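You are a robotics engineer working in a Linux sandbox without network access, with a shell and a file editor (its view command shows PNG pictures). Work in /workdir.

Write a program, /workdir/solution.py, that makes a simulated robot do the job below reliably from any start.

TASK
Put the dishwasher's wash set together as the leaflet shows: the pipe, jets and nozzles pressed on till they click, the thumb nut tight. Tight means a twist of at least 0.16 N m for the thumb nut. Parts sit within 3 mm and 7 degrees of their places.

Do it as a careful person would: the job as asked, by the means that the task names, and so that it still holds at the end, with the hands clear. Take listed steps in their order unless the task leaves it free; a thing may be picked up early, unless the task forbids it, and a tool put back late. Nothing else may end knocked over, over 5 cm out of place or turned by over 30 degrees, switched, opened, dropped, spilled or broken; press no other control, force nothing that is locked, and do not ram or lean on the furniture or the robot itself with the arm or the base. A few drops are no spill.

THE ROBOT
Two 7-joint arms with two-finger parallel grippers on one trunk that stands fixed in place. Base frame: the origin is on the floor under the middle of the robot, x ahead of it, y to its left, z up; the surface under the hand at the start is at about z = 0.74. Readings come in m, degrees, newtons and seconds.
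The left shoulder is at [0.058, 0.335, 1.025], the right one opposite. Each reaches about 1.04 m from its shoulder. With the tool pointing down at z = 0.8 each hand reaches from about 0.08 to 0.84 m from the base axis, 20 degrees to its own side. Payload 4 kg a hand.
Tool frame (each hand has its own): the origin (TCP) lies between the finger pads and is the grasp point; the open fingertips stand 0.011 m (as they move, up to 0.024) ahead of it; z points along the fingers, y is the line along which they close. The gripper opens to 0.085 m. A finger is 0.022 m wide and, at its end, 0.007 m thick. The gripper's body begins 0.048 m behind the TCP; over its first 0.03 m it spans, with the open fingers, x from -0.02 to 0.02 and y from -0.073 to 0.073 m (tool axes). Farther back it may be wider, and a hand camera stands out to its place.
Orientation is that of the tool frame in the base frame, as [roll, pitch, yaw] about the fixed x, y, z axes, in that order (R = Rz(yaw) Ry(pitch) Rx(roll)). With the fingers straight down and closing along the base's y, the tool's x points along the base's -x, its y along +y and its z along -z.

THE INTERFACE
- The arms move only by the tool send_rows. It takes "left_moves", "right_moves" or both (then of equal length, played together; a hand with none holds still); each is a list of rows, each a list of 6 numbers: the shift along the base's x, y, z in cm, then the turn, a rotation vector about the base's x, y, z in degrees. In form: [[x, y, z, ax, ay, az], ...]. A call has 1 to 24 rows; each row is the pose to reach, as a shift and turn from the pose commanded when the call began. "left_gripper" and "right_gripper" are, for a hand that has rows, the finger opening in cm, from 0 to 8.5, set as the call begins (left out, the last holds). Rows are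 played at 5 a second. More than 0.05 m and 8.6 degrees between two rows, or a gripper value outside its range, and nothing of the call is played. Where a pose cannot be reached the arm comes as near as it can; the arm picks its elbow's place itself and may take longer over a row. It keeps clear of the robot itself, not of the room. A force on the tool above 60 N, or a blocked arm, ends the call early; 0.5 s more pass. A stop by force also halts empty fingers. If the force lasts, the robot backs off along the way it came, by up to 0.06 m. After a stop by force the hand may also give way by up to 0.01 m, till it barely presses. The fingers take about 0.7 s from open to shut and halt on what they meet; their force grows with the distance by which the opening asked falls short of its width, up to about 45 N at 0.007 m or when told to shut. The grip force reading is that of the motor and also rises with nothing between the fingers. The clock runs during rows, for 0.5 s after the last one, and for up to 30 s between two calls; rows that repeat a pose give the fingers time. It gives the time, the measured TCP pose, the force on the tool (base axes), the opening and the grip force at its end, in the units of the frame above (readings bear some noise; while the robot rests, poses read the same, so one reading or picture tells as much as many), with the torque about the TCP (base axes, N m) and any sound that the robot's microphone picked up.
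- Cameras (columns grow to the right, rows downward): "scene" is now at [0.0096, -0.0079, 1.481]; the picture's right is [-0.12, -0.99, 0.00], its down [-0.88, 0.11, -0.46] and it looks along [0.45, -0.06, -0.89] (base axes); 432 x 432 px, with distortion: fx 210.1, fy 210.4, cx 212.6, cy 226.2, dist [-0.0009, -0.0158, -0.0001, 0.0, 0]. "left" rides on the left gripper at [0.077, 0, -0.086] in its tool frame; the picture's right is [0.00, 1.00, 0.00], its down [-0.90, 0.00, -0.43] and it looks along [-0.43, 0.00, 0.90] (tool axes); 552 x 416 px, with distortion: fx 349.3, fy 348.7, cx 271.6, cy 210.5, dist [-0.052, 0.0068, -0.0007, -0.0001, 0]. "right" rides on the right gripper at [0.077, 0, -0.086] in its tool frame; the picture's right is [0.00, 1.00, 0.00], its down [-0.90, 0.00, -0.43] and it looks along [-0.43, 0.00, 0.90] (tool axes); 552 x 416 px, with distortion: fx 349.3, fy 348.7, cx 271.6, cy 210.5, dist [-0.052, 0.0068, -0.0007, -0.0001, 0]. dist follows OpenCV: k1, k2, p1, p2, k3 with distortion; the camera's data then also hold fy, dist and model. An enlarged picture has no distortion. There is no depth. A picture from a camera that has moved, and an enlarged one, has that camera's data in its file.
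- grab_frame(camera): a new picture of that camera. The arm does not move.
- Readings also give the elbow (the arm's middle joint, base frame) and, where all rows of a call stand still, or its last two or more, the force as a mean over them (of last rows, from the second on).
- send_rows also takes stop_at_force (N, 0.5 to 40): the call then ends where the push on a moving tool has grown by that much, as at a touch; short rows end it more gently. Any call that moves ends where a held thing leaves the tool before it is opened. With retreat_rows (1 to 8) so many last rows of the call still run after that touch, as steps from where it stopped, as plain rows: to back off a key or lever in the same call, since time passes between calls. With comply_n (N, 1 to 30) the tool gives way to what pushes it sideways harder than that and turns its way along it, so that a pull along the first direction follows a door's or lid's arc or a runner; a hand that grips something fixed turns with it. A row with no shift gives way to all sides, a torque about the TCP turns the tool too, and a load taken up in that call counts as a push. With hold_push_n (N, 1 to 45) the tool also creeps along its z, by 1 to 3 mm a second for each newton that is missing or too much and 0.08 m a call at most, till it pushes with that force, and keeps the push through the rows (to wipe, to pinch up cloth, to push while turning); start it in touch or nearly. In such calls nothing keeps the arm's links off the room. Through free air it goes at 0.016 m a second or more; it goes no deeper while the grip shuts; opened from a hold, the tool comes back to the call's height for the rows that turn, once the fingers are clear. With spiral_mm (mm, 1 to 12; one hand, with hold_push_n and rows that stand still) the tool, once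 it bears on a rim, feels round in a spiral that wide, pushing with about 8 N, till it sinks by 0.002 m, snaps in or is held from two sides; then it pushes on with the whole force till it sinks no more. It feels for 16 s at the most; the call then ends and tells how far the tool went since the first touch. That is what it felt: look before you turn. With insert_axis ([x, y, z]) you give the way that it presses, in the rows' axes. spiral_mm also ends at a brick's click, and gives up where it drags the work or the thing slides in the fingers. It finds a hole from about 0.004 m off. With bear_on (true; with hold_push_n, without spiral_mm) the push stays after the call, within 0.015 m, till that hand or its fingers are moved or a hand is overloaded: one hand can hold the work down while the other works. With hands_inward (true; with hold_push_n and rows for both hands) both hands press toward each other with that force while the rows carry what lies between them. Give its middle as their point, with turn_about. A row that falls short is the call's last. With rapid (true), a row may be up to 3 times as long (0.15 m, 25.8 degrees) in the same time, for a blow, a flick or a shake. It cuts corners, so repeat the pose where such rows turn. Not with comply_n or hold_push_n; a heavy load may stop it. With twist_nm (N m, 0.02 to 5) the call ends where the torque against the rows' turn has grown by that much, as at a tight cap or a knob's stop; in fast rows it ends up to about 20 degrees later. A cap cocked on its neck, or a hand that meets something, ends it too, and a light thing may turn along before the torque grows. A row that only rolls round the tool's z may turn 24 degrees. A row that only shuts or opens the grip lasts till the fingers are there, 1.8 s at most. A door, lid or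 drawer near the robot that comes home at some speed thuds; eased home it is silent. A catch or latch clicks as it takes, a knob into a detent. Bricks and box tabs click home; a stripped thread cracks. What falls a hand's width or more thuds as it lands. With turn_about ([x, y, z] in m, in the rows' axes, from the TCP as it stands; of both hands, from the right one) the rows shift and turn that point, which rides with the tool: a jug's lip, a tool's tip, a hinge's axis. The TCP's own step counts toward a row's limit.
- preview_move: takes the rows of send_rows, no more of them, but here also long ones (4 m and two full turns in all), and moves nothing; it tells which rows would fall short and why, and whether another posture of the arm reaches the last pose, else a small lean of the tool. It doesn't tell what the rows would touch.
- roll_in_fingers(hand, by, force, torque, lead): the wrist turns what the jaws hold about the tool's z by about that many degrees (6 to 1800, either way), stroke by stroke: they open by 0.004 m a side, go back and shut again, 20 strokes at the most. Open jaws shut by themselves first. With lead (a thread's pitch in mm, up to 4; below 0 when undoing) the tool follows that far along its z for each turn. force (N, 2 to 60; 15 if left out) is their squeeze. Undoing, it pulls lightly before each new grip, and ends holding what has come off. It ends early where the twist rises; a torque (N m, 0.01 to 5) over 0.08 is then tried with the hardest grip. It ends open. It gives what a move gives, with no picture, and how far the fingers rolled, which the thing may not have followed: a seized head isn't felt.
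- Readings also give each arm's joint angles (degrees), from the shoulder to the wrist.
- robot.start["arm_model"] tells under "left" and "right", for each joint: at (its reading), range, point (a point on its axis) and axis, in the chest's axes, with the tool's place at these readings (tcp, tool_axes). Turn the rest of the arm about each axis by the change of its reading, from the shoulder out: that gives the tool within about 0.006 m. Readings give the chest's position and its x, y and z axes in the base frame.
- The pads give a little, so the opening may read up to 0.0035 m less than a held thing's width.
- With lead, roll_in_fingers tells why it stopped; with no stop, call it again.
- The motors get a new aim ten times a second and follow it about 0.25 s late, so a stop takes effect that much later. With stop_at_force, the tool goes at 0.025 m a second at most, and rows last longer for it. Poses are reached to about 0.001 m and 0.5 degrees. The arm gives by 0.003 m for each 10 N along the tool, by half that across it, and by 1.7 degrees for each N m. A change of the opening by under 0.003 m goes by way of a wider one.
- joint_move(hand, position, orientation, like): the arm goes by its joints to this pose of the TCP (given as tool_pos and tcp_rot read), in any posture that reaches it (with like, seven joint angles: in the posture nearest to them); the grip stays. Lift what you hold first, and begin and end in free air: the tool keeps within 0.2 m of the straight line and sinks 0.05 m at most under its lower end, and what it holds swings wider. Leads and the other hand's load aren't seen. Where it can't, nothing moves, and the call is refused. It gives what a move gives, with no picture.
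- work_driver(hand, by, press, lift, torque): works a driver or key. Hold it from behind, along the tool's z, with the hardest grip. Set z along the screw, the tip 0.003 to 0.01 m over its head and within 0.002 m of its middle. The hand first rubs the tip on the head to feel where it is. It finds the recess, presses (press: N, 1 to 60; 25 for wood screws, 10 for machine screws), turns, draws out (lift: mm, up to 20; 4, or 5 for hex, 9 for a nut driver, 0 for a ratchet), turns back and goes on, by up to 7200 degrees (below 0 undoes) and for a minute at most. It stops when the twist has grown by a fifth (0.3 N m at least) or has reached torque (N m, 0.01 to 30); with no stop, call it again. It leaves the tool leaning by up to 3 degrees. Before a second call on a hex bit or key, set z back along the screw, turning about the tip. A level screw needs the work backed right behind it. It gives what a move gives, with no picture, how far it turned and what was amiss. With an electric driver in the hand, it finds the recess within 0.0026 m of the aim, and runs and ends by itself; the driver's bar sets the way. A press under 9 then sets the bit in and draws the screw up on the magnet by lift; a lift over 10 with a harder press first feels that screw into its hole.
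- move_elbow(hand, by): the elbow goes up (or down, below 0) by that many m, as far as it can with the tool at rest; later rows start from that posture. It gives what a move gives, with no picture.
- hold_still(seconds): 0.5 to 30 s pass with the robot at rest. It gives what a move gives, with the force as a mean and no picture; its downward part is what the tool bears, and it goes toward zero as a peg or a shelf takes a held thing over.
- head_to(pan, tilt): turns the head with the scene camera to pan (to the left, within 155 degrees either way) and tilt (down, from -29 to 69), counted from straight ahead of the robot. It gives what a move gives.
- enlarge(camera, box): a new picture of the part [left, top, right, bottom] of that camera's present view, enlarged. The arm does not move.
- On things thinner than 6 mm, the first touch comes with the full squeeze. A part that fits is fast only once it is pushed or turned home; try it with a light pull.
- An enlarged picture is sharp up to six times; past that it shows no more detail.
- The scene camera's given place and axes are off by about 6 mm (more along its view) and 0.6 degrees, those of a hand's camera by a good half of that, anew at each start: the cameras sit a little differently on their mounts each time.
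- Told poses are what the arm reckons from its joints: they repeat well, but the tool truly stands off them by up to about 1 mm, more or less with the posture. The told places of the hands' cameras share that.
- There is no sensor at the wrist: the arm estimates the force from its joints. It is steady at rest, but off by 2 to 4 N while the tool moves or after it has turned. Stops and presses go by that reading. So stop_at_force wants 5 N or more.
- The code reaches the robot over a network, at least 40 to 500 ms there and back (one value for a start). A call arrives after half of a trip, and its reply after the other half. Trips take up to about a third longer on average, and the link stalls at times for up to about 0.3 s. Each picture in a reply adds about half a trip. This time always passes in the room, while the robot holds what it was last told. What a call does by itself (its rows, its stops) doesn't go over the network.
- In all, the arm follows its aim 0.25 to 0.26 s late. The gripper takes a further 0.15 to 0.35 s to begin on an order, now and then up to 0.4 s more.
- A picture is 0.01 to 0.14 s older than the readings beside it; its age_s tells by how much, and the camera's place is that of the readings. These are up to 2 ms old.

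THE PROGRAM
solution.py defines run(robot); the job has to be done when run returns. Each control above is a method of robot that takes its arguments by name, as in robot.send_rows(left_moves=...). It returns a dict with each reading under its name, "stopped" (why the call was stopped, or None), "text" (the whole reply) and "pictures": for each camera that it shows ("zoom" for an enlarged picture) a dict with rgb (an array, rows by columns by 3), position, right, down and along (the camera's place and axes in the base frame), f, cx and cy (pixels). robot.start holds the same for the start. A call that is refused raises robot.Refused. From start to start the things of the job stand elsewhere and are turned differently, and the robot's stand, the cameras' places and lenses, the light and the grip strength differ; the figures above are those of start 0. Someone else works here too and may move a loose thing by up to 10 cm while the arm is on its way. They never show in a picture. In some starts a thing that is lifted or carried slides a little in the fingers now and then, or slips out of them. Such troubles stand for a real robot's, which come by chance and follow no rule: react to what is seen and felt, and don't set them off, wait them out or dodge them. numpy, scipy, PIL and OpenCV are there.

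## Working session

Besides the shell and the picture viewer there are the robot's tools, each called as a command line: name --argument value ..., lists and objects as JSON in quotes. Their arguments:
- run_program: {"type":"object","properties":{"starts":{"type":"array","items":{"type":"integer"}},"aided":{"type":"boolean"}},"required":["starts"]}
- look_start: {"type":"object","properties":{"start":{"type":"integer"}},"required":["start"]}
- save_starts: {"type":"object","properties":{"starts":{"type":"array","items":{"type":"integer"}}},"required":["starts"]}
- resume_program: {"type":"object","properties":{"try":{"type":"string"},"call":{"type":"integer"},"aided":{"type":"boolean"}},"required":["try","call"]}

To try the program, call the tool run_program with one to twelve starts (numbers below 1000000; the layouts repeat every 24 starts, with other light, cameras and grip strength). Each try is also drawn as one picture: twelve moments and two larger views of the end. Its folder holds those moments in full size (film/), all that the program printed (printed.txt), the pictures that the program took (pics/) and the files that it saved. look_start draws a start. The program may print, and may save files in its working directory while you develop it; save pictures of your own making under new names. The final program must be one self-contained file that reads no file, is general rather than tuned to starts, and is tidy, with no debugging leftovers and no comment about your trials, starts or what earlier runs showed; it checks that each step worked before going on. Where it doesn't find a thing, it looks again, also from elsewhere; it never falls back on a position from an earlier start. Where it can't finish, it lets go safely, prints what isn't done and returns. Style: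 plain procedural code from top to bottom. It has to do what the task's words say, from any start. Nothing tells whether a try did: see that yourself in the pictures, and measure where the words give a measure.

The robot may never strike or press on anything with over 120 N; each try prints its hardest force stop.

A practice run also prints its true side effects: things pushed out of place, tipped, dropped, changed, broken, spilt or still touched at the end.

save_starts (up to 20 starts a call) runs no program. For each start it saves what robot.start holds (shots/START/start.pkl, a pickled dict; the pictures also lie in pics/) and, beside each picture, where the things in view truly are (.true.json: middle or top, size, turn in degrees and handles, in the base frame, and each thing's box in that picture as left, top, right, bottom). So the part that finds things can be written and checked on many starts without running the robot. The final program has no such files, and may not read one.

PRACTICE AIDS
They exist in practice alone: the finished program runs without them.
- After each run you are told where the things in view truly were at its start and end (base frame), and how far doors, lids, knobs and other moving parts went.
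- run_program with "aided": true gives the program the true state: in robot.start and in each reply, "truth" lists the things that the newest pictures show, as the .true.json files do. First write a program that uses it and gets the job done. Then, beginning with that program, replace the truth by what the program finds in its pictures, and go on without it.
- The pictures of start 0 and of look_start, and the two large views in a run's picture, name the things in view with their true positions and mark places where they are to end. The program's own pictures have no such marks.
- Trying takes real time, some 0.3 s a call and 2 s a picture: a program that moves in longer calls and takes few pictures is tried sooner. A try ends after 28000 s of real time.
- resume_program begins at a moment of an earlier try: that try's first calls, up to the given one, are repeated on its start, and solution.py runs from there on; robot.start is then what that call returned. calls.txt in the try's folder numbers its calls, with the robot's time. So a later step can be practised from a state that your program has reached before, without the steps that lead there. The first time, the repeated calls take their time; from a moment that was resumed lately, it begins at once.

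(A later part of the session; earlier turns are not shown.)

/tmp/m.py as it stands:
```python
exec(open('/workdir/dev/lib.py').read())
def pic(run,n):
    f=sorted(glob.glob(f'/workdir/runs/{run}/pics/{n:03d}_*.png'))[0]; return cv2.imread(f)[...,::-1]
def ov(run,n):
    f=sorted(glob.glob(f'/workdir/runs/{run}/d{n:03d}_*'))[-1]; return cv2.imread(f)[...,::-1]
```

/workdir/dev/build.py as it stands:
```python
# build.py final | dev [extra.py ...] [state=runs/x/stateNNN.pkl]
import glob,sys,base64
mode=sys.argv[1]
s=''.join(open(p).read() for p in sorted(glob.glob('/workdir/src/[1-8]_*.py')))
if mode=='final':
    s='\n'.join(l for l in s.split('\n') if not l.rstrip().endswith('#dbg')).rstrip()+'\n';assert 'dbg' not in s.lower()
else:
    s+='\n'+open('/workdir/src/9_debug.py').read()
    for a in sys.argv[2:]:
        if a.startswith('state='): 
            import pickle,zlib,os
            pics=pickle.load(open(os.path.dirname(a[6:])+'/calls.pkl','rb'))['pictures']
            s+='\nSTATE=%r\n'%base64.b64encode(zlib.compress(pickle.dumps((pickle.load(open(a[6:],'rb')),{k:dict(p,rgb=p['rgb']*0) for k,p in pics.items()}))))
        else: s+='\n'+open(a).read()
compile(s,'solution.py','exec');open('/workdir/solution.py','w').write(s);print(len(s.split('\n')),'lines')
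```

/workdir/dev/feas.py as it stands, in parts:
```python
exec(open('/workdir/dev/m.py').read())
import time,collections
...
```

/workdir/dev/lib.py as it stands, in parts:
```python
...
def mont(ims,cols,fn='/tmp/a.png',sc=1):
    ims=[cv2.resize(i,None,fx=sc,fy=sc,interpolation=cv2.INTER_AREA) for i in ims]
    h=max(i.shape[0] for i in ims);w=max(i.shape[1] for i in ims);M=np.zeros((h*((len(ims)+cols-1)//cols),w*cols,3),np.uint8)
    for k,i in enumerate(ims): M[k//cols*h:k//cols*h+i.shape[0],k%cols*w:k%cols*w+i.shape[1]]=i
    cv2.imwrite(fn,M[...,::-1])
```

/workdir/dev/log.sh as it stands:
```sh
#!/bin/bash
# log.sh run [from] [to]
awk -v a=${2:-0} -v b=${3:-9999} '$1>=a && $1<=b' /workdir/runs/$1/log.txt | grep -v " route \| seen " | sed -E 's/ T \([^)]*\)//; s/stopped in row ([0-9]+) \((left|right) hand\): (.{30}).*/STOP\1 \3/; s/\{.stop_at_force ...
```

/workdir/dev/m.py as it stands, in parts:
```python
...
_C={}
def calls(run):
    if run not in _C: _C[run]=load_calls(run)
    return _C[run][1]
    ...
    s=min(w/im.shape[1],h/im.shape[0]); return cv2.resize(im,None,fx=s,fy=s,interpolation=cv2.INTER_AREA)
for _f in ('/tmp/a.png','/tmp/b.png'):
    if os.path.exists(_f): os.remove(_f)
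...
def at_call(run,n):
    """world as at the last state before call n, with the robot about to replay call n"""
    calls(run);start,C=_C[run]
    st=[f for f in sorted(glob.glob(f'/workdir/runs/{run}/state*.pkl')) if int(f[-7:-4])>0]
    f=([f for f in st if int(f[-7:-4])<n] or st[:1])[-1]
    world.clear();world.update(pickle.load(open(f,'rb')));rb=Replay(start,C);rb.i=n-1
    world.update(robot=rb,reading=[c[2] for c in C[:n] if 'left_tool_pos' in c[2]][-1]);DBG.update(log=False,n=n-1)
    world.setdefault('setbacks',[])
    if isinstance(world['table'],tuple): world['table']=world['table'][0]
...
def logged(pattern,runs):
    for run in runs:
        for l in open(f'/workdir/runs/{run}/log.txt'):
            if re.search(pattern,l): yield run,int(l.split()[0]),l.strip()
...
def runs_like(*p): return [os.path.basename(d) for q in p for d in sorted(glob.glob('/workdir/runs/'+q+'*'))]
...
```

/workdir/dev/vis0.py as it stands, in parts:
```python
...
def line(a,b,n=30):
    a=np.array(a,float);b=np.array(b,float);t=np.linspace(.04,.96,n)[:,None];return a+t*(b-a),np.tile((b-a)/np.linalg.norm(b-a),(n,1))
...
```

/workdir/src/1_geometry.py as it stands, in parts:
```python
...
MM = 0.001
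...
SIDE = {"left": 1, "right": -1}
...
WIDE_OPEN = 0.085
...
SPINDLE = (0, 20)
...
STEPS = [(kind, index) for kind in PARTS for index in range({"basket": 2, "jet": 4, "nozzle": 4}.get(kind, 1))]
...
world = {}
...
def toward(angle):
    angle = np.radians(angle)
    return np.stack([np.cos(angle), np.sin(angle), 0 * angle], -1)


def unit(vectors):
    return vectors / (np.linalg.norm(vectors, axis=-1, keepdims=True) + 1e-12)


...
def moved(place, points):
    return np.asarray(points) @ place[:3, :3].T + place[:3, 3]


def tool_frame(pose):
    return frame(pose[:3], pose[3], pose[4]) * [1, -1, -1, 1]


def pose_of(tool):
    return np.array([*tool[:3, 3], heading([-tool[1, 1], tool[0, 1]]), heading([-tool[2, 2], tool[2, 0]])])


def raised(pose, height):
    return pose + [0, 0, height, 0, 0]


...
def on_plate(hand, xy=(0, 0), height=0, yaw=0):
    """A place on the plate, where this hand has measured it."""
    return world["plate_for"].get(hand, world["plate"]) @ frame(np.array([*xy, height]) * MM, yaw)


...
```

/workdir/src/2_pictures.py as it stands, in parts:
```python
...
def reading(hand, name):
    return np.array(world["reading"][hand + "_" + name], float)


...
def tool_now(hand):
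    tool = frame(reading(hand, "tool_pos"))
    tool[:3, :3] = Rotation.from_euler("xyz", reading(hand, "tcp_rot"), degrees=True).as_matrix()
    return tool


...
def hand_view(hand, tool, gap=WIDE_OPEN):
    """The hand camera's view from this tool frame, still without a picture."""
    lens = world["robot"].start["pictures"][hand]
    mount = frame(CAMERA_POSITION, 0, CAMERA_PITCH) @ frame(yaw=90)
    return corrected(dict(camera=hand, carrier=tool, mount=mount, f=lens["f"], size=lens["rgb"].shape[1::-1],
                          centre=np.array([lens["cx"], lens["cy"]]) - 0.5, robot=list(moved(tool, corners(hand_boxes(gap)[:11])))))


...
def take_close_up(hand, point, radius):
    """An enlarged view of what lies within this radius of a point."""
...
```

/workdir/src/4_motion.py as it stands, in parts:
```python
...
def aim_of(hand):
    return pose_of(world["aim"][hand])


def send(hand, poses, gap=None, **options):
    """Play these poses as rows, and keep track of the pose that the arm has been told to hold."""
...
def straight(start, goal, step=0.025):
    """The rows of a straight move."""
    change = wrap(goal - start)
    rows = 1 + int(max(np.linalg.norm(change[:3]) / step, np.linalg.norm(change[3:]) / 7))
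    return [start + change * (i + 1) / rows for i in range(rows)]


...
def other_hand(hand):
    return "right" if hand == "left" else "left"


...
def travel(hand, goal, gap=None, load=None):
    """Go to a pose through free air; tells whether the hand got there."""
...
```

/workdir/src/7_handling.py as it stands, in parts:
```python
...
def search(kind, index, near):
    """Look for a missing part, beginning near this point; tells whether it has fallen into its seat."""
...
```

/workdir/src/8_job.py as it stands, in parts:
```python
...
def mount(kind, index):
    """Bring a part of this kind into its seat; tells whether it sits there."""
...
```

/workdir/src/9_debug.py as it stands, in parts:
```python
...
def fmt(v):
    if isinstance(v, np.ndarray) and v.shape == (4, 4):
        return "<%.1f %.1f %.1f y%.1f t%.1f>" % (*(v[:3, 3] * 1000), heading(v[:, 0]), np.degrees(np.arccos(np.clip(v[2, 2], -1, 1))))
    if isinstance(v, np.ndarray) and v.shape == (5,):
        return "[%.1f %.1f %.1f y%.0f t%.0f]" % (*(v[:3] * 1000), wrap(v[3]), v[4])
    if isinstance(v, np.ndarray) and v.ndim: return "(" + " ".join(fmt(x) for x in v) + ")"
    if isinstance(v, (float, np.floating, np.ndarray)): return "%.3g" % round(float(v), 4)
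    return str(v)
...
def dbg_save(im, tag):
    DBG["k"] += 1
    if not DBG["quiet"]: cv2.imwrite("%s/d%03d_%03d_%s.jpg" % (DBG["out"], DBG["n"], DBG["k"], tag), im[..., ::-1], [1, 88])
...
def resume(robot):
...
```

```bash
cd /workdir && show(){ echo $1 $2; sed -n "/===== ('nozzle', $2)/,/=====/p" runs/025_start$1/log.txt | grep "plan\|held\|stud\|pushed\|stop_at_force': 1[3-9]" | sed -E "s/ T \([^)]*\).*//; s/\{.stop_at_force.: ([0-9]+)\}/f\1/; s/ y-?0.0 t0.0//; s/^[0-9]+ [0-9]+ +//; s/ drop 0//" | awk '{printf "%s%s", $0, (/pushed|plan/)?"\n":" | "}' | head -${3:-9}; }; show 79 2; show 82 3; show 75 3; show 80 3; grep -h "out of reach" runs/025_start76/log.txt | sed -E 's/ F \([^)]*\) T \([^)]*\)//; s/hand out of reach, approached as far as the arm can//' | cut -c1-140 | head -8
```

```text
79 2
plan right seat 0.107 0.014 [587.9 -260.0 767.0 y-45 t0] [348.4 -19.9 957.0 y0 t0] 0 
held nozzle (0.685 -0.123 2.73) -0.281 0.939 | stud 96 <-0.3 -0.1 0.0> 0.979 | >  f13 [347.7 -19.4 953.4 y0 t-0] F (-0.8 -0.4 3.9) | pushed (0.283 0.531 -0.478) None
held nozzle (0.67 -0.0099 -0.325) 0.547 1 | stud 96 <1.1 9.3 0.0> 0.958 | >  f14 [348.4 -9.1 953.1 y1 t1] F (-0.5 0.1 4.8) | pushed (0.526 1.55 -1.09) None
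held nozzle (-1.35 -0.176 -1.46) -2.32 1 | stud 96 <1.2 7.1 0.0> 0.969 | >  f15 [351.7 -1.9 952.6 y0 t-2] F (-0.7 0 6.8) | pushed (0.433 1.52 -3.03) None
held nozzle (0.52 0.0377 0.899) 0.687 1 | stud 96 <0.7 3.2 0.0> 0.99 | >  f16 [352.2 1.2 952.1 y0 t-1] F (-0.4 -0.7 5.1) | pushed (0.715 1.43 -2.64) None
held nozzle (-0.288 0.0052 -0.104) -0.254 1 | stud 96 <1.1 6.5 0.0> 0.979 | >  f17 [352.3 7.8 944.2 y0 t-1] F (-2 -0.8 16.2) | pushed (0.485 1.73 -10.6) snap
82 3
plan right seat 0.777 0.014 [192.8 -600.7 769.1 y-60 t-10] [385.4 -366.5 959.1 y-10 t-10] 0 
held nozzle (0.863 -0.0447 0.555) -0.238 1 | stud 96 <-0.2 -0.5 0.0> 1 | >  f13 [385.4 -366.1 958.5 y-10 t-10] F (-0.4 -0.7 6.9) | pushed (0.456 -0.0196 -0.242) None
held nozzle (0.485 0.0294 0.325) -0.942 1 | stud 96 <-1.5 6.4 0.0> 0.958 | >  f14 [381.9 -370.3 954.5 y-10 t-11] F (-1.5 0.4 4.8) | pushed (0.092 1.58 -3.91) None
held nozzle (0.116 -0.0137 0.103) -0.0979 1 | stud 96 <-1.3 -9.1 0.0> 0.979 | >  f15 [387.4 -363.8 957.7 y-10 t-11] F (-0.7 -0.6 6.1) | pushed (0.243 0.746 -0.607) None
held nozzle (-0.312 -0.0134 -0.374) -0.464 1 | stud 96 <-1.1 4.5 0.0> 0.979 | >  f16 [387.1 -367.3 957.6 y-10 t-12] F (-0.5 1.5 5.2) | pushed (1.47 0.921 -1.07) None
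held nozzle (0.242 -0.0022 0.274) 0.129 1 | stud 96 <-0.9 -3.5 0.0> 0.979 | >  f17 [386.5 -365.0 951.5 y-10 t-12] F (-1.5 1.3 5.7) | pushed (0.586 0.128 -6.9) snap
75 3
plan left seat 2.51 0.014 [496.5 -381.5 769.7 y-75 t36] [821.1 13.0 959.7 y-26 t36] 0 
held nozzle (-0.112 -0.0748 -1.47) -0.0418 1 | stud 96 <0.9 0.4 0.0> 0.812 | >  f13 [821.8 13.5 957.2 y-26 t36] F (0.6 -0.2 3.1) | pushed (0.105 -0.0042 -4.58) None
held nozzle (-0.228 0.0174 1.52) 3.19 1 | stud 96 <0.3 -0.7 0.0> 0.99 | >  f14 [821.4 13.3 959.0 y-26 t40] F (0.6 0.6 2.6) | pushed (1.66 -0.239 -0.803) None
held nozzle (-0.248 -0.0421 -1.45) 1.19 1 | stud 96 <-0.5 -2.7 0.0> 0.854 | >  f15 [819.5 10.8 958.4 y-26 t41] F (0.1 0.9 3.7) | pushed (1.39 -0.43 -2.66) None
held nozzle (-0.0556 -0.0226 -0.717) 0.4 1 | stud 96 <1.6 13.7 0.0> 0.438 | held nozzle (-0.169 0.0165 -0.161) 0.46 1 | stud 96 <1.8 11.1 0.0> 0.49 | >  f17 [819.1 14.2 952.6 y-26 t42] F (0.2 1.7 8.3) | pushed (0.851 -0.384 -9.2) None
held nozzle (0.0361 -0.0386 -0.161) -0.0722 1 | stud 96 <0.8 11.8 0.0> 0.375 | held nozzle (-0.0243 -0.0152 -1.15) 0.234 1 | stud 96 <1.5 10.9 0.0> 0.458 | >  f19 [818.0 15.5 953.1 y-26 t42] F (-4 0.4 9.7) | pushed (0.262 -0.48 -9.98) None
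plan right seat 3.09 0.014 [496.5 -395.5 769.7 y75 t36] [821.0 8.5 959.7 y20 t36] 0 
held nozzle (-1.14 -0.435 -0.44) -0.606 1 | stud 96 <0.7 0.6 0.0> 0.896 | >  f13 [824.1 9.9 958.0 y20 t36] F (0 -2.1 3.3) | pushed (0.78 0.524 -0.944) None
held nozzle (-0.0928 -0.0422 -1.73) 0.0422 1 | stud 96 <0.2 7.3 0.0> 0.938 | >  f14 [825.5 17.4 959.2 y20 t36] F (-1.4 0.9 2.7) | pushed (1.38 0.684 -1.47) None
80 3
plan left seat 1.71 0.014 [417.3 -349.8 771.3 y-75 t20] [668.4 157.8 961.3 y-16 t20] 0 
held nozzle (0.128 -0.267 0.779) -0.464 0.986 | stud 96 <-0.2 0.8 0.0> 0.74 | >  f13 [669.1 157.8 959.3 y-16 t20] F (-0.7 0.3 2.6) | pushed (0.645 -1.04 -0.746) None
held nozzle (-0.825 0.275 -2.19) -0.0335 0.919 | stud 96 <-0.8 -8.0 0.0> 0.948 | >  f14 [669.9 150.5 958.0 y-17 t20] F (-0.4 1 5.2) | pushed (1.43 0.144 -4.24) None
held nozzle (-0.0486 -0.0009 0.592) 1.48 0.946 | stud 96 <-0.5 -6.3 0.0> 1 | >  f15 [667.6 144.5 943.4 y-16 t21] F (2.8 0.1 2.9) | pushed (0.405 0.214 -18.2) None
held nozzle (0.064 0.0131 0.488) 0.343 0.931 | stud 96 <-0.6 13.5 0.0> 0.26 | held nozzle (0.1 -0.0292 0.328) -0.119 0.919 | stud 96 <-0.9 -0.1 0.0> 0.802 | >  f17 [667.8 168.0 950.3 y-16 t22] F (0 -2.1 12.5) | pushed (1.31 -0.339 -10.5) snap
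29 58    >  {} [392.4 -66.2 1021.7 y-53 t9] gap 85.1 right : row 8 (row 8: joint 1 at its end (1 is at the shoul
144 295    >  {} [363.3 -25.3 1030.5 y-46 t-0] gap 58.9 right : row 2 (row 2: joint 1 at its end (1 is at the shoul
145 297    >  {} [364.1 -25.0 1030.5 y-46 t-0] gap 58.9 right : row 1 (row 1: joint 1 at its end (1 is at the shoul
164 346    >  {} [365.2 -24.6 1031.2 y-64 t-0] gap 64 right : row 3 (row 3: joint 1 at its end (1 is at the shoul
165 351    >  {} [366.4 -24.3 1031.1 y-64 t-0] gap 64 right : row 1 (row 1: joint 1 at its end (1 is at the shoul
259 556    >  {} [551.9 -65.8 987.8 y-16 t0] gap 14.1 right : row 19 (row 19: joint 1 at its end (1 is at the sho
271 581    >  {} [550.2 -67.0 989.4 y28 t-0] gap 14.1 right : row 11 (row 11: joint 1 at its end (1 is at the sho
313 673    >  {} [559.4 -70.6 988.3 y146 t-0] gap 13.6 right : row 15 (row 15: joint 1 at its end (1 is at the sho
```

```bash
cd /workdir && cat > dev/pushes.py <<'E'
exec(open('/workdir/dev/m.py').read())
rows=[]
for run in runs_like(*sys.argv[1:]):
    if run=='022_start50': continue
    w=pickle.load(open(sorted(glob.glob(f'runs/{run}/state*'))[-1],'rb'));world.update(w);sp=on_plate(None,SPINDLE)[:2,3]*1000
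    step='';
    for l in open(f'runs/{run}/log.txt'):
        if '=====' in l: step=l.split('=====')[1]
        if 'nozzle' not in step: continue
        if m:=re.search(r' stud \d+ <(\S+) (\S+) .*> (\S+)',l): sx,q=float(m[1]),float(m[3])
        if m:=re.search(r"force': (1[3-9])\} \[(\S+) (\S+) (\S+) y(\S+) t(\S+)\]",l): f,x,y,z,yaw,tilt=map(float,m.groups())
        if (m:=re.search(r'pushed \((\S+) (\S+) (\S+)\)',l)) and q>.7:
            e=np.array([float(m[1]),float(m[2])]);r=unit(np.array([x,y])-sp);t=np.array([-r[1],r[0]]);c=toward(yaw)[:2]
            idx=int(step.strip()[-2]);aside=[0,0,0,.8,-.8,1.5,-1.5][int(f)-13]*c
            rows.append((idx>1,'snap' in l,(e+aside)@r,(e+aside)@t,(e+aside)@c,e@[-c[1],c[0]],c@r,sx*(1 if idx%2 else -1),tilt,float(m[3])))
R=np.array(rows,float);np.save('/tmp/pushes.npy',R)
im=np.full((420,1260,3),255,np.uint8)
for k,(a,b,name) in enumerate([(2,3,'radial/tang'),(4,5,'cam/side'),(6,7,'c.r x2 / stud radial')]):
    o=np.array([210+420*k,210]);cv2.putText(im,name,(420*k+5,15),0,.5,(0,0,0))
    for g in range(-2,3):
        cv2.line(im,(o[0]+70*g,0),(o[0]+70*g,420),(200,200,200) if g else (0,0,0));cv2.line(im,(420*k,210+70*g),(420*k+410,210+70*g),(200,200,200) if g else (0,0,0))
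    for r in R: cv2.circle(im,(int(o[0]+70*r[a]*(2 if k==2 else 1)),int(o[1]-70*r[b])),5 if r[0] else 3,(0,160,0) if r[1] else (0,0,255),-1 if r[0] else 1)
cv2.imwrite('/tmp/a.png',im)
for o in (0,1): print('outer' if o else 'inner',(R[:,0]==o).sum(),R[R[:,0]==o,1].mean())
E
python dev/pushes.py 018 022 025
```

```text
inner 54 0.9074074074074074
outer 87 0.5402298850574713
```

View /tmp/a.png

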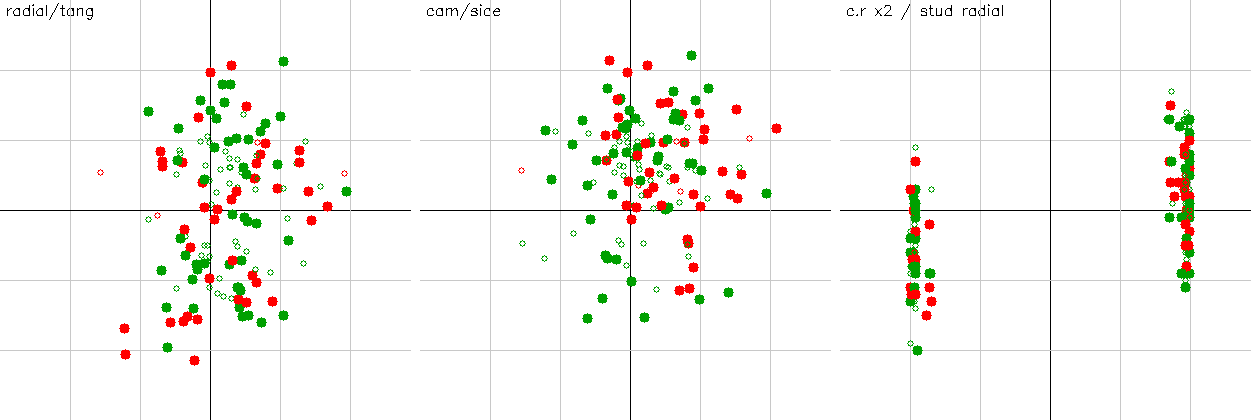

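```bash
cd /workdir && cat > /tmp/t.py <<'E'
exec(open('/workdir/dev/m.py').read())
rows=[];cl=[];cam=[]
for run in runs_like('025'):
    C=calls(run);prev=None
    for i,(name,a,r) in enumerate(C):
        if 'left_tool_pos' not in r: continue
        h='left' if 'left_moves' in a or a.get('camera')=='left' else 'right'
        world['reading']=r;T1=tool_now(h)
        if name=='send_rows' and prev:
            world['reading']=prev;T0=tool_now(h);cmd=np.array(a[h+'_moves'][-1][:3])*10
            d=(T1-T0)[:3,3]*1000-cmd
            c=toward(pose_of(T1)[3]);s=toward(pose_of(T1)[3]+90)
            if a.get('stop_at_force',0)>=13 and abs(r[h+'_finger_gap']-.014)<.002: rows.append((d@c,d@s,'snap' in str(r.get('heard'))))
            if a.get(h+'_gripper')==0: cl.append((d@c,d@s,r[h+'_finger_gap']*1000))
        if name in('grab_frame','enlarge') and a['camera']!='scene':
            p=list(r['pictures'].values())[0];cam.append((*(moved(np.linalg.inv(T1),np.array(p['position']))*1000),r[h+'_finger_force']))
        prev=r
    del _C[run]
R=np.array(rows,float)
for ok in (0,1): print('push ok',ok,len(R[R[:,2]==ok]),R[R[:,2]==ok].mean(0),R[R[:,2]==ok].std(0))
cl=np.array(cl);print('closing',cl.mean(0),cl.std(0))
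cam=np.array(cam)
for m in (cam[:,3]>20,cam[:,3]<20): print('cam',cam[m].mean(0),cam[m].std(0))
E
python /tmp/t.py
```

```text
push ok 0 33 [0.5439 0.4747 0.    ] [0.8227 0.6696 0.    ]
push ok 1 48 [0.0175 0.4704 1.    ] [0.7113 0.7372 0.    ]
closing [-0.0032 -0.0258 23.0709] [0.2424 0.2849 8.2501]Traceback (most recent call last):
  File "/tmp/t.py", line 23, in <module>
    for m in (cam[:,3]>20,cam[:,3]<20): print('cam',cam[m].mean(0),cam[m].std(0))
              ~~~^^^^^
IndexError: too many indices for array: array is 1-dimensional, but 2 were indexed
```

```bash
cd /workdir && grep "=====" runs/025_start79/log.txt | grep nozzle; cat > dev/x_noz.py <<'E'
_push = push_home
def push_home(hand, kind, goal, drop, attempt):
    other = other_hand(hand)
    stud = goal[:3] - [0, 0, 0.022]
    if attempt == 0:
        yaw = 90 * SIDE[other] + 180
        cam = hand_view(other, tool_frame([0, 0, 0, yaw + 180, -40]))["frame"]
        print(travel(other, np.array([*(stud - moved(cam, (0, -0.03, 0.27))), yaw + 180, -40]), WIDE_OPEN))
    for z in (9, 6, 3, 0, -3):
        r = send(hand, straight(aim_of(hand), raised(goal, 0.015)) * (z == 9) + [raised(goal, z * MM)], stop_at_force=13)
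        if z in (9, 3, -3):
            dbg_save(take_close_up(other, stud, 0.01)["rgb"], "side")
            dbg_save(take_close_up(hand, stud, 0.015)["rgb"], "own")
        print(z, fmt((reading(hand, "tool_pos") - goal[:3]) * 1000), fmt(reading(hand, "wrist_force")), r.get("heard"), end="; ")
    r = send(hand, [raised(goal, -0.02)], stop_at_force=13)
    print(r.get("heard"))
    return "snap" in str(r.get("heard"))
def run(robot):
    resume(robot)
    for kind, index in [s for s in STEPS if s not in world["done"]][:1]:
        print(mount(kind, index))
E
python dev/build.py dev dev/x_noz.py state=runs/025_start79/state$(grep "===== ('nozzle', 2" runs/025_start79/log.txt | cut -d' ' -f1).pkl
```

```text
183 386 ===== ('nozzle', 0)
197 412 ===== ('nozzle', 1)
228 464 ===== ('nozzle', 2)
262 515 ===== ('nozzle', 3)
2189 lines
```

resume_program --try "025_start79" --call 228

```text
start 79: the program ran to its end; ended at 499 s after 26 calls; force stops 0; side effects: none; picture: runs/027_start79/film.png
truly, at the start (base frame, m): sump plate middle [0.441, -0.019, 0.844], turned -90.0 degrees; filter basket middle [0.594, 0.422, 0.768], turned -96.0 degrees; filter basket middle [0.409, -0.407, 0.768], turned 109.0 degrees; bearing ring middle [0.458, 0.489, 0.745], turned -140.0 degrees; wash arm middle [0.62, 0.236, 0.752], turned 9.0 degrees; spacer middle [0.739, 0.06, 0.752], turned 149.0 degrees; rinse arm middle [0.702, -0.319, 0.75], turned -71.0 degrees; overflow pipe middle [0.576, -0.515, 0.771], turned 83.0 degrees; wash jet middle [0.396, 0.289, 0.748], turned 33.0 degrees; wash jet middle [0.689, 0.013, 0.748], turned 89.0 degrees; wash jet middle [0.33, 0.212, 0.748], turned 144.0 degrees; wash jet middle [0.609, 0.062, 0.748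], turned -84.0 degrees; rinse nozzle middle [0.49, -0.292, 0.748], turned -17.0 degrees; rinse nozzle middle [0.589, -0.259, 0.748], turned 155.0 degrees; rinse nozzle middle [0.553, -0.376, 0.748], turned 27.0 degrees; rinse nozzle middle [0.666, -0.138, 0.748], turned -79.0 degrees
truly, at the end (base frame, m): sump plate middle [0.441, -0.019, 0.844], turned -90.0 degrees; filter basket middle [0.401, 0.091, 0.782], turned 90.0 degrees; filter basket middle [0.4, -0.129, 0.782], turned -90.0 degrees; bearing ring middle [0.461, -0.019, 0.863], turned 142.0 degrees; wash arm middle [0.461, -0.02, 0.88], turned -90.0 degrees; spacer middle [0.461, -0.02, 0.904], turned 119.0 degrees; rinse arm middle [0.461, -0.019, 0.926], turned 0.0 degrees; overflow pipe middle [0.383, -0.019, 0.821], turned 128.0 degrees; wash jet middle [0.461, -0.145, 0.893], turned -12.0 degrees; wash jet middle [0.461, -0.085, 0.893], turned 60.0 degrees; wash jet middle [0.461, 0.105, 0.893], turned 129.0 degrees; wash jet middle [0.461, 0.045, 0.893], turned -99.0 degrees; rinse nozzle middle [0.403, -0.02, 0.938], turned 13.0 degrees; rinse nozzle middle [0.349, -0.02, 0.938], turned -157.0 degrees; rinse nozzle middle [0.519, -0.019, 0.939], turned -79.0 degrees; thumb nut middle [0.337, -0.489, 0.748], turned 85.0 degrees
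True
9 (0.147 0.0748 8.76) (-0.7 0.1 -0.5) None; 6 (0.947 -0.425 5.36) (1.1 -0.9 -0.2) None; 3 (0.147 0.0748 2.66) (2.8 1.4 0.6) None; 0 (0.447 -0.0252 0.358) (1.1 -0.1 1.1) None; -3 (0.347 0.0748 -1.44) (-0.7 -1.1 4.2) None; snap
True
```

```bash
cd /workdir && cat > /tmp/t.py <<'E'
exec(open('/workdir/dev/m.py').read())
fs=sorted(glob.glob('runs/027_start79/d*_side.jpg')+glob.glob('runs/027_start79/d*_own.jpg'))[:18]
mont([cv2.imread(f)[...,::-1][30:-30,90:-90] for f in fs],6,sc=.62)
E
python /tmp/t.py
```

```text
(no output)
```

View /tmp/a.png

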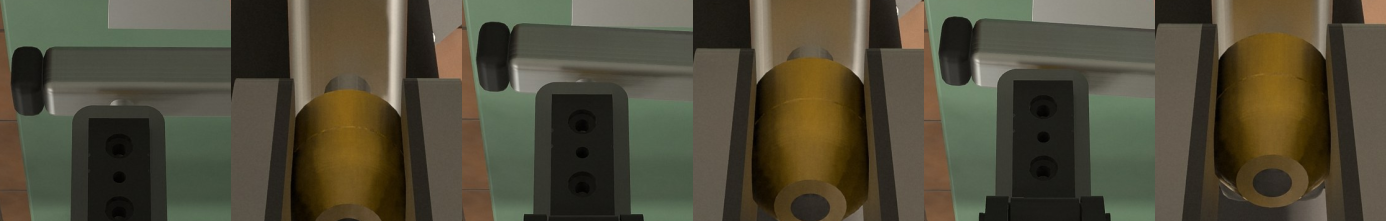

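```bash
cd /workdir && cat > /tmp/t.py <<'E'
exec(open('/workdir/dev/m.py').read())
for run in runs_like('025'):
    C=calls(run)
    if run[-2:]=='76':
        print(_C[run][0]['arm_model']['right']['range'])
        for n in (22,24,26,27,28,29,31,144,164,259,271): print(n,C[n-1][2].get('right_tool_pos'),C[n-1][2].get('right_joint angles'),C[n-1][2].get('right_elbow'))
    out=run[-2:]
    for h in SIDE:
        J=np.array([c[2][h+'_joint angles'] for c in C if 'left_tool_pos' in c[2]])
        out+=' %s j1 %d..%d j2 %d.. j3 %d..%d j6 %d |'%(h[0],J[:,0].min(),J[:,0].max(),J[:,1].min(),J[:,2].min(),J[:,2].max(),J[:,5].min())
    print(out);del _C[run]
E
python /tmp/t.py; dev/log.sh 025_start77 88 112 | cut -c1-190; grep "^92 " runs/025_start77/log.txt | cut -c120-400;  dev/log.sh 025_start80 | grep -B5 -A3 spiral | cut -c1-150
```

```text
72 l j1 -48..62 j2 10.. j3 -35..54 j6 35 | r j1 -90..74 j2 9.. j3 -79..27 j6 15 |
73 l j1 -127..25 j2 9.. j3 -98..32 j6 28 | r j1 -15..89 j2 12.. j3 -7..91 j6 37 |
74 l j1 -38..88 j2 10.. j3 -24..86 j6 14 | r j1 -71..50 j2 10.. j3 -60..17 j6 19 |
75 l j1 -40..72 j2 10.. j3 -21..64 j6 16 | r j1 -57..37 j2 9.. j3 -51..55 j6 24 |
[[-175.0, 175.0], [-126.0, 126.0], [-175.0, 175.0], [2.0, 145.0], [-175.0, 175.0], [-117.0, 117.0], [-175.0, 175.0]]
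22 [0.2858, -0.6262, 1.0298] [70.6, -21.3, 106.9, 99.7, 20.9, 75.0, 79.9] [0.0239, -0.4728, 1.419]
24 None None None
26 None None None
27 [0.3746, -0.1043, 1.02] [171.9, -8.4, 123.4, 108.7, 22.7, 59.7, -65.9] [0.118, -0.3229, 1.4419]
28 None None None
29 [0.3924, -0.0662, 1.0217] [175.3, -45.0, 88.9, 92.1, 51.1, 96.1, -140.5] [0.3529, -0.342, 1.3269]
31 [0.2852, -0.627, 1.03] [71.9, -48.5, 74.5, 99.8, 46.6, 95.0, -151.5] [-0.0271, -0.6293, 1.3081]
144 [0.3633, -0.0253, 1.0305] [175.5, -42.6, 90.8, 90.0, 42.7, 89.2, -130.6] [0.3401, -0.3399, 1.339]
164 [0.3652, -0.0246, 1.0312] [175.5, -40.4, 93.7, 89.9, 40.5, 87.3, -146.5] [0.3281, -0.3391, 1.3491]
259 [0.5519, -0.0658, 0.9878] [175.5, -58.6, 94.9, 67.1, 59.1, 97.7, -79.9] [0.416, -0.346, 1.2489]
271 [0.5502, -0.067, 0.9894] [175.3, -59.9, 92.0, 67.2, 61.1, 99.5, -36.7] [0.4211, -0.348, 1.2409]
76 l j1 -31..93 j2 9.. j3 -19..87 j6 15 | r j1 68..175 j2 -102.. j3 60..125 j6 15 |
77 l j1 -53..65 j2 10.. j3 -70..70 j6 20 | r j1 -90..51 j2 9.. j3 -89..48 j6 26 |
78 l j1 -40..85 j2 10.. j3 -29..88 j6 19 | r j1 -92..48 j2 10.. j3 -81..24 j6 24 |
79 l j1 -47..87 j2 10.. j3 -32..81 j6 13 | r j1 -74..46 j2 9.. j3 -62..30 j6 18 |
80 l j1 -65..63 j2 8.. j3 -51..72 j6 25 | r j1 -49..61 j2 10.. j3 -28..62 j6 21 |
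81 l j1 -40..66 j2 9.. j3 -30..59 j6 26 | r j1 -82..37 j2 9.. j3 -75..35 j6 16 |
82 l j1 -24..74 j2 10.. j3 -8..76 j6 37 | r j1 -137..54 j2 10.. j3 -80..66 j6 21 |
83 l j1 -61..25 j2 10.. j3 -53..59 j6 32 | r j1 -14..90 j2 12.. j3 1..90 j6 36 |
88 201 seated ring <-0.4 0.2 -0.5 y0.0 t0.0> 0.818
88 201 ===== ('wash arm', 0)
88 201 plan left seat 1.4 0.042 [514.7 144.8 771.3 y0 t0] [434.9 -102.4 900.5 y-100 t0] 0.008 
91 207 measured wash arm <509.1 146.9 740.0 y0.0 t0.0> 0.923
92 212    >  f12 [508.8 146.5 777.8 y0 t0] F (-0.2 1.1 3.1) gap 54.4 STOP4 the force on the tool changed 
92 212 gripped (-0.271 -0.408 6.52) 54.4 (-0.2 1.1 3.1)
94 215 SEARCH wash arm (0.515 0.145 0.74)
96 217 plan left seat 2.47 0.042 [494.8 204.8 771.3 y0 t0] [434.9 -102.4 900.5 y-100 t0] 0.008 
99 222 measured wash arm <505.7 204.8 740.0 y-0.5 t0.0> 0.883
100 226    >  f12 [505.4 204.8 771.2 y-0 t-0] F (-0.4 -0.2 2.1) gap 54.4
101 228 gripped (-0.33 0.0964 0.117) 42 (-0.5 -0.3 1.9)
104 240 held wash arm (-2.53 -0.427 -6.36) 1.71 0.84
105 240 plate 0 <-0.0 0.0 0.0 y0.0 t0.0> 0
106 244    >  f9 [435.0 -104.1 970.2 y-100 t2] F (-2.5 -0.3 -0.6) gap 42 STOP4 the force on the tool changed 
106 244 pushed (-0.158 -0.517 64.7) drop 8 None
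107 257    >  {'hold_push_n': 9, 'spiral_mm': 3, 'insert_axis': [0, 0, -1]} [434.9 -101.8 903.1 y-100 t2] F (-0.9 -1 -2) gap 42 the left tool went since the first touch: 
107 257 pushed (-0.258 1.78 -2.44) drop 8 None
110 260 seated wash arm <-0.1 0.1 -1.7 y-2.1 t0.0> 0.893
110 260 ===== ('jet', 0)
110 260 plan left seat 0.0834 0.019 [464.8 242.3 768.1 y-60 t0] [421.5 -166.0 912.1 y-102 t0] 0 
ow 4 (left hand): the force on the tool changed by as much as was asked; the commanded pose now li

110 226 gripped (-0.0433 -0.0489 0.317) 42 (-0.1 -1.1 -0.3)
113 234 held wash arm (2.06 0.181 -2.42) 0.4 0.792
114 234 plate 59 <0.0 0.3 -0.1 y-0.0 t0.0> 1
115 238    >  f9 [560.0 157.2 966.3 y-90 t-1] F (1.6 -0.3 -1.3) gap 42 STOP4 the force on the tool changed 
115 238 pushed (-0.0807 0.17 62.4) drop 8 None
116 248    >  {'hold_push_n': 9, 'spiral_mm': 3, 'insert_axis': [0, 0, -1]} [559.5 160.2 901.2 y-90 t-0] F (1 1.5 -1.9) gap 42 the left tool went sinc
116 248 pushed (-0.581 3.17 -2.66) drop 8 None
119 251 seated wash arm <-0.1 0.2 -0.8 y0.8 t0.0> 0.936
119 251 ===== ('jet', 0)
```

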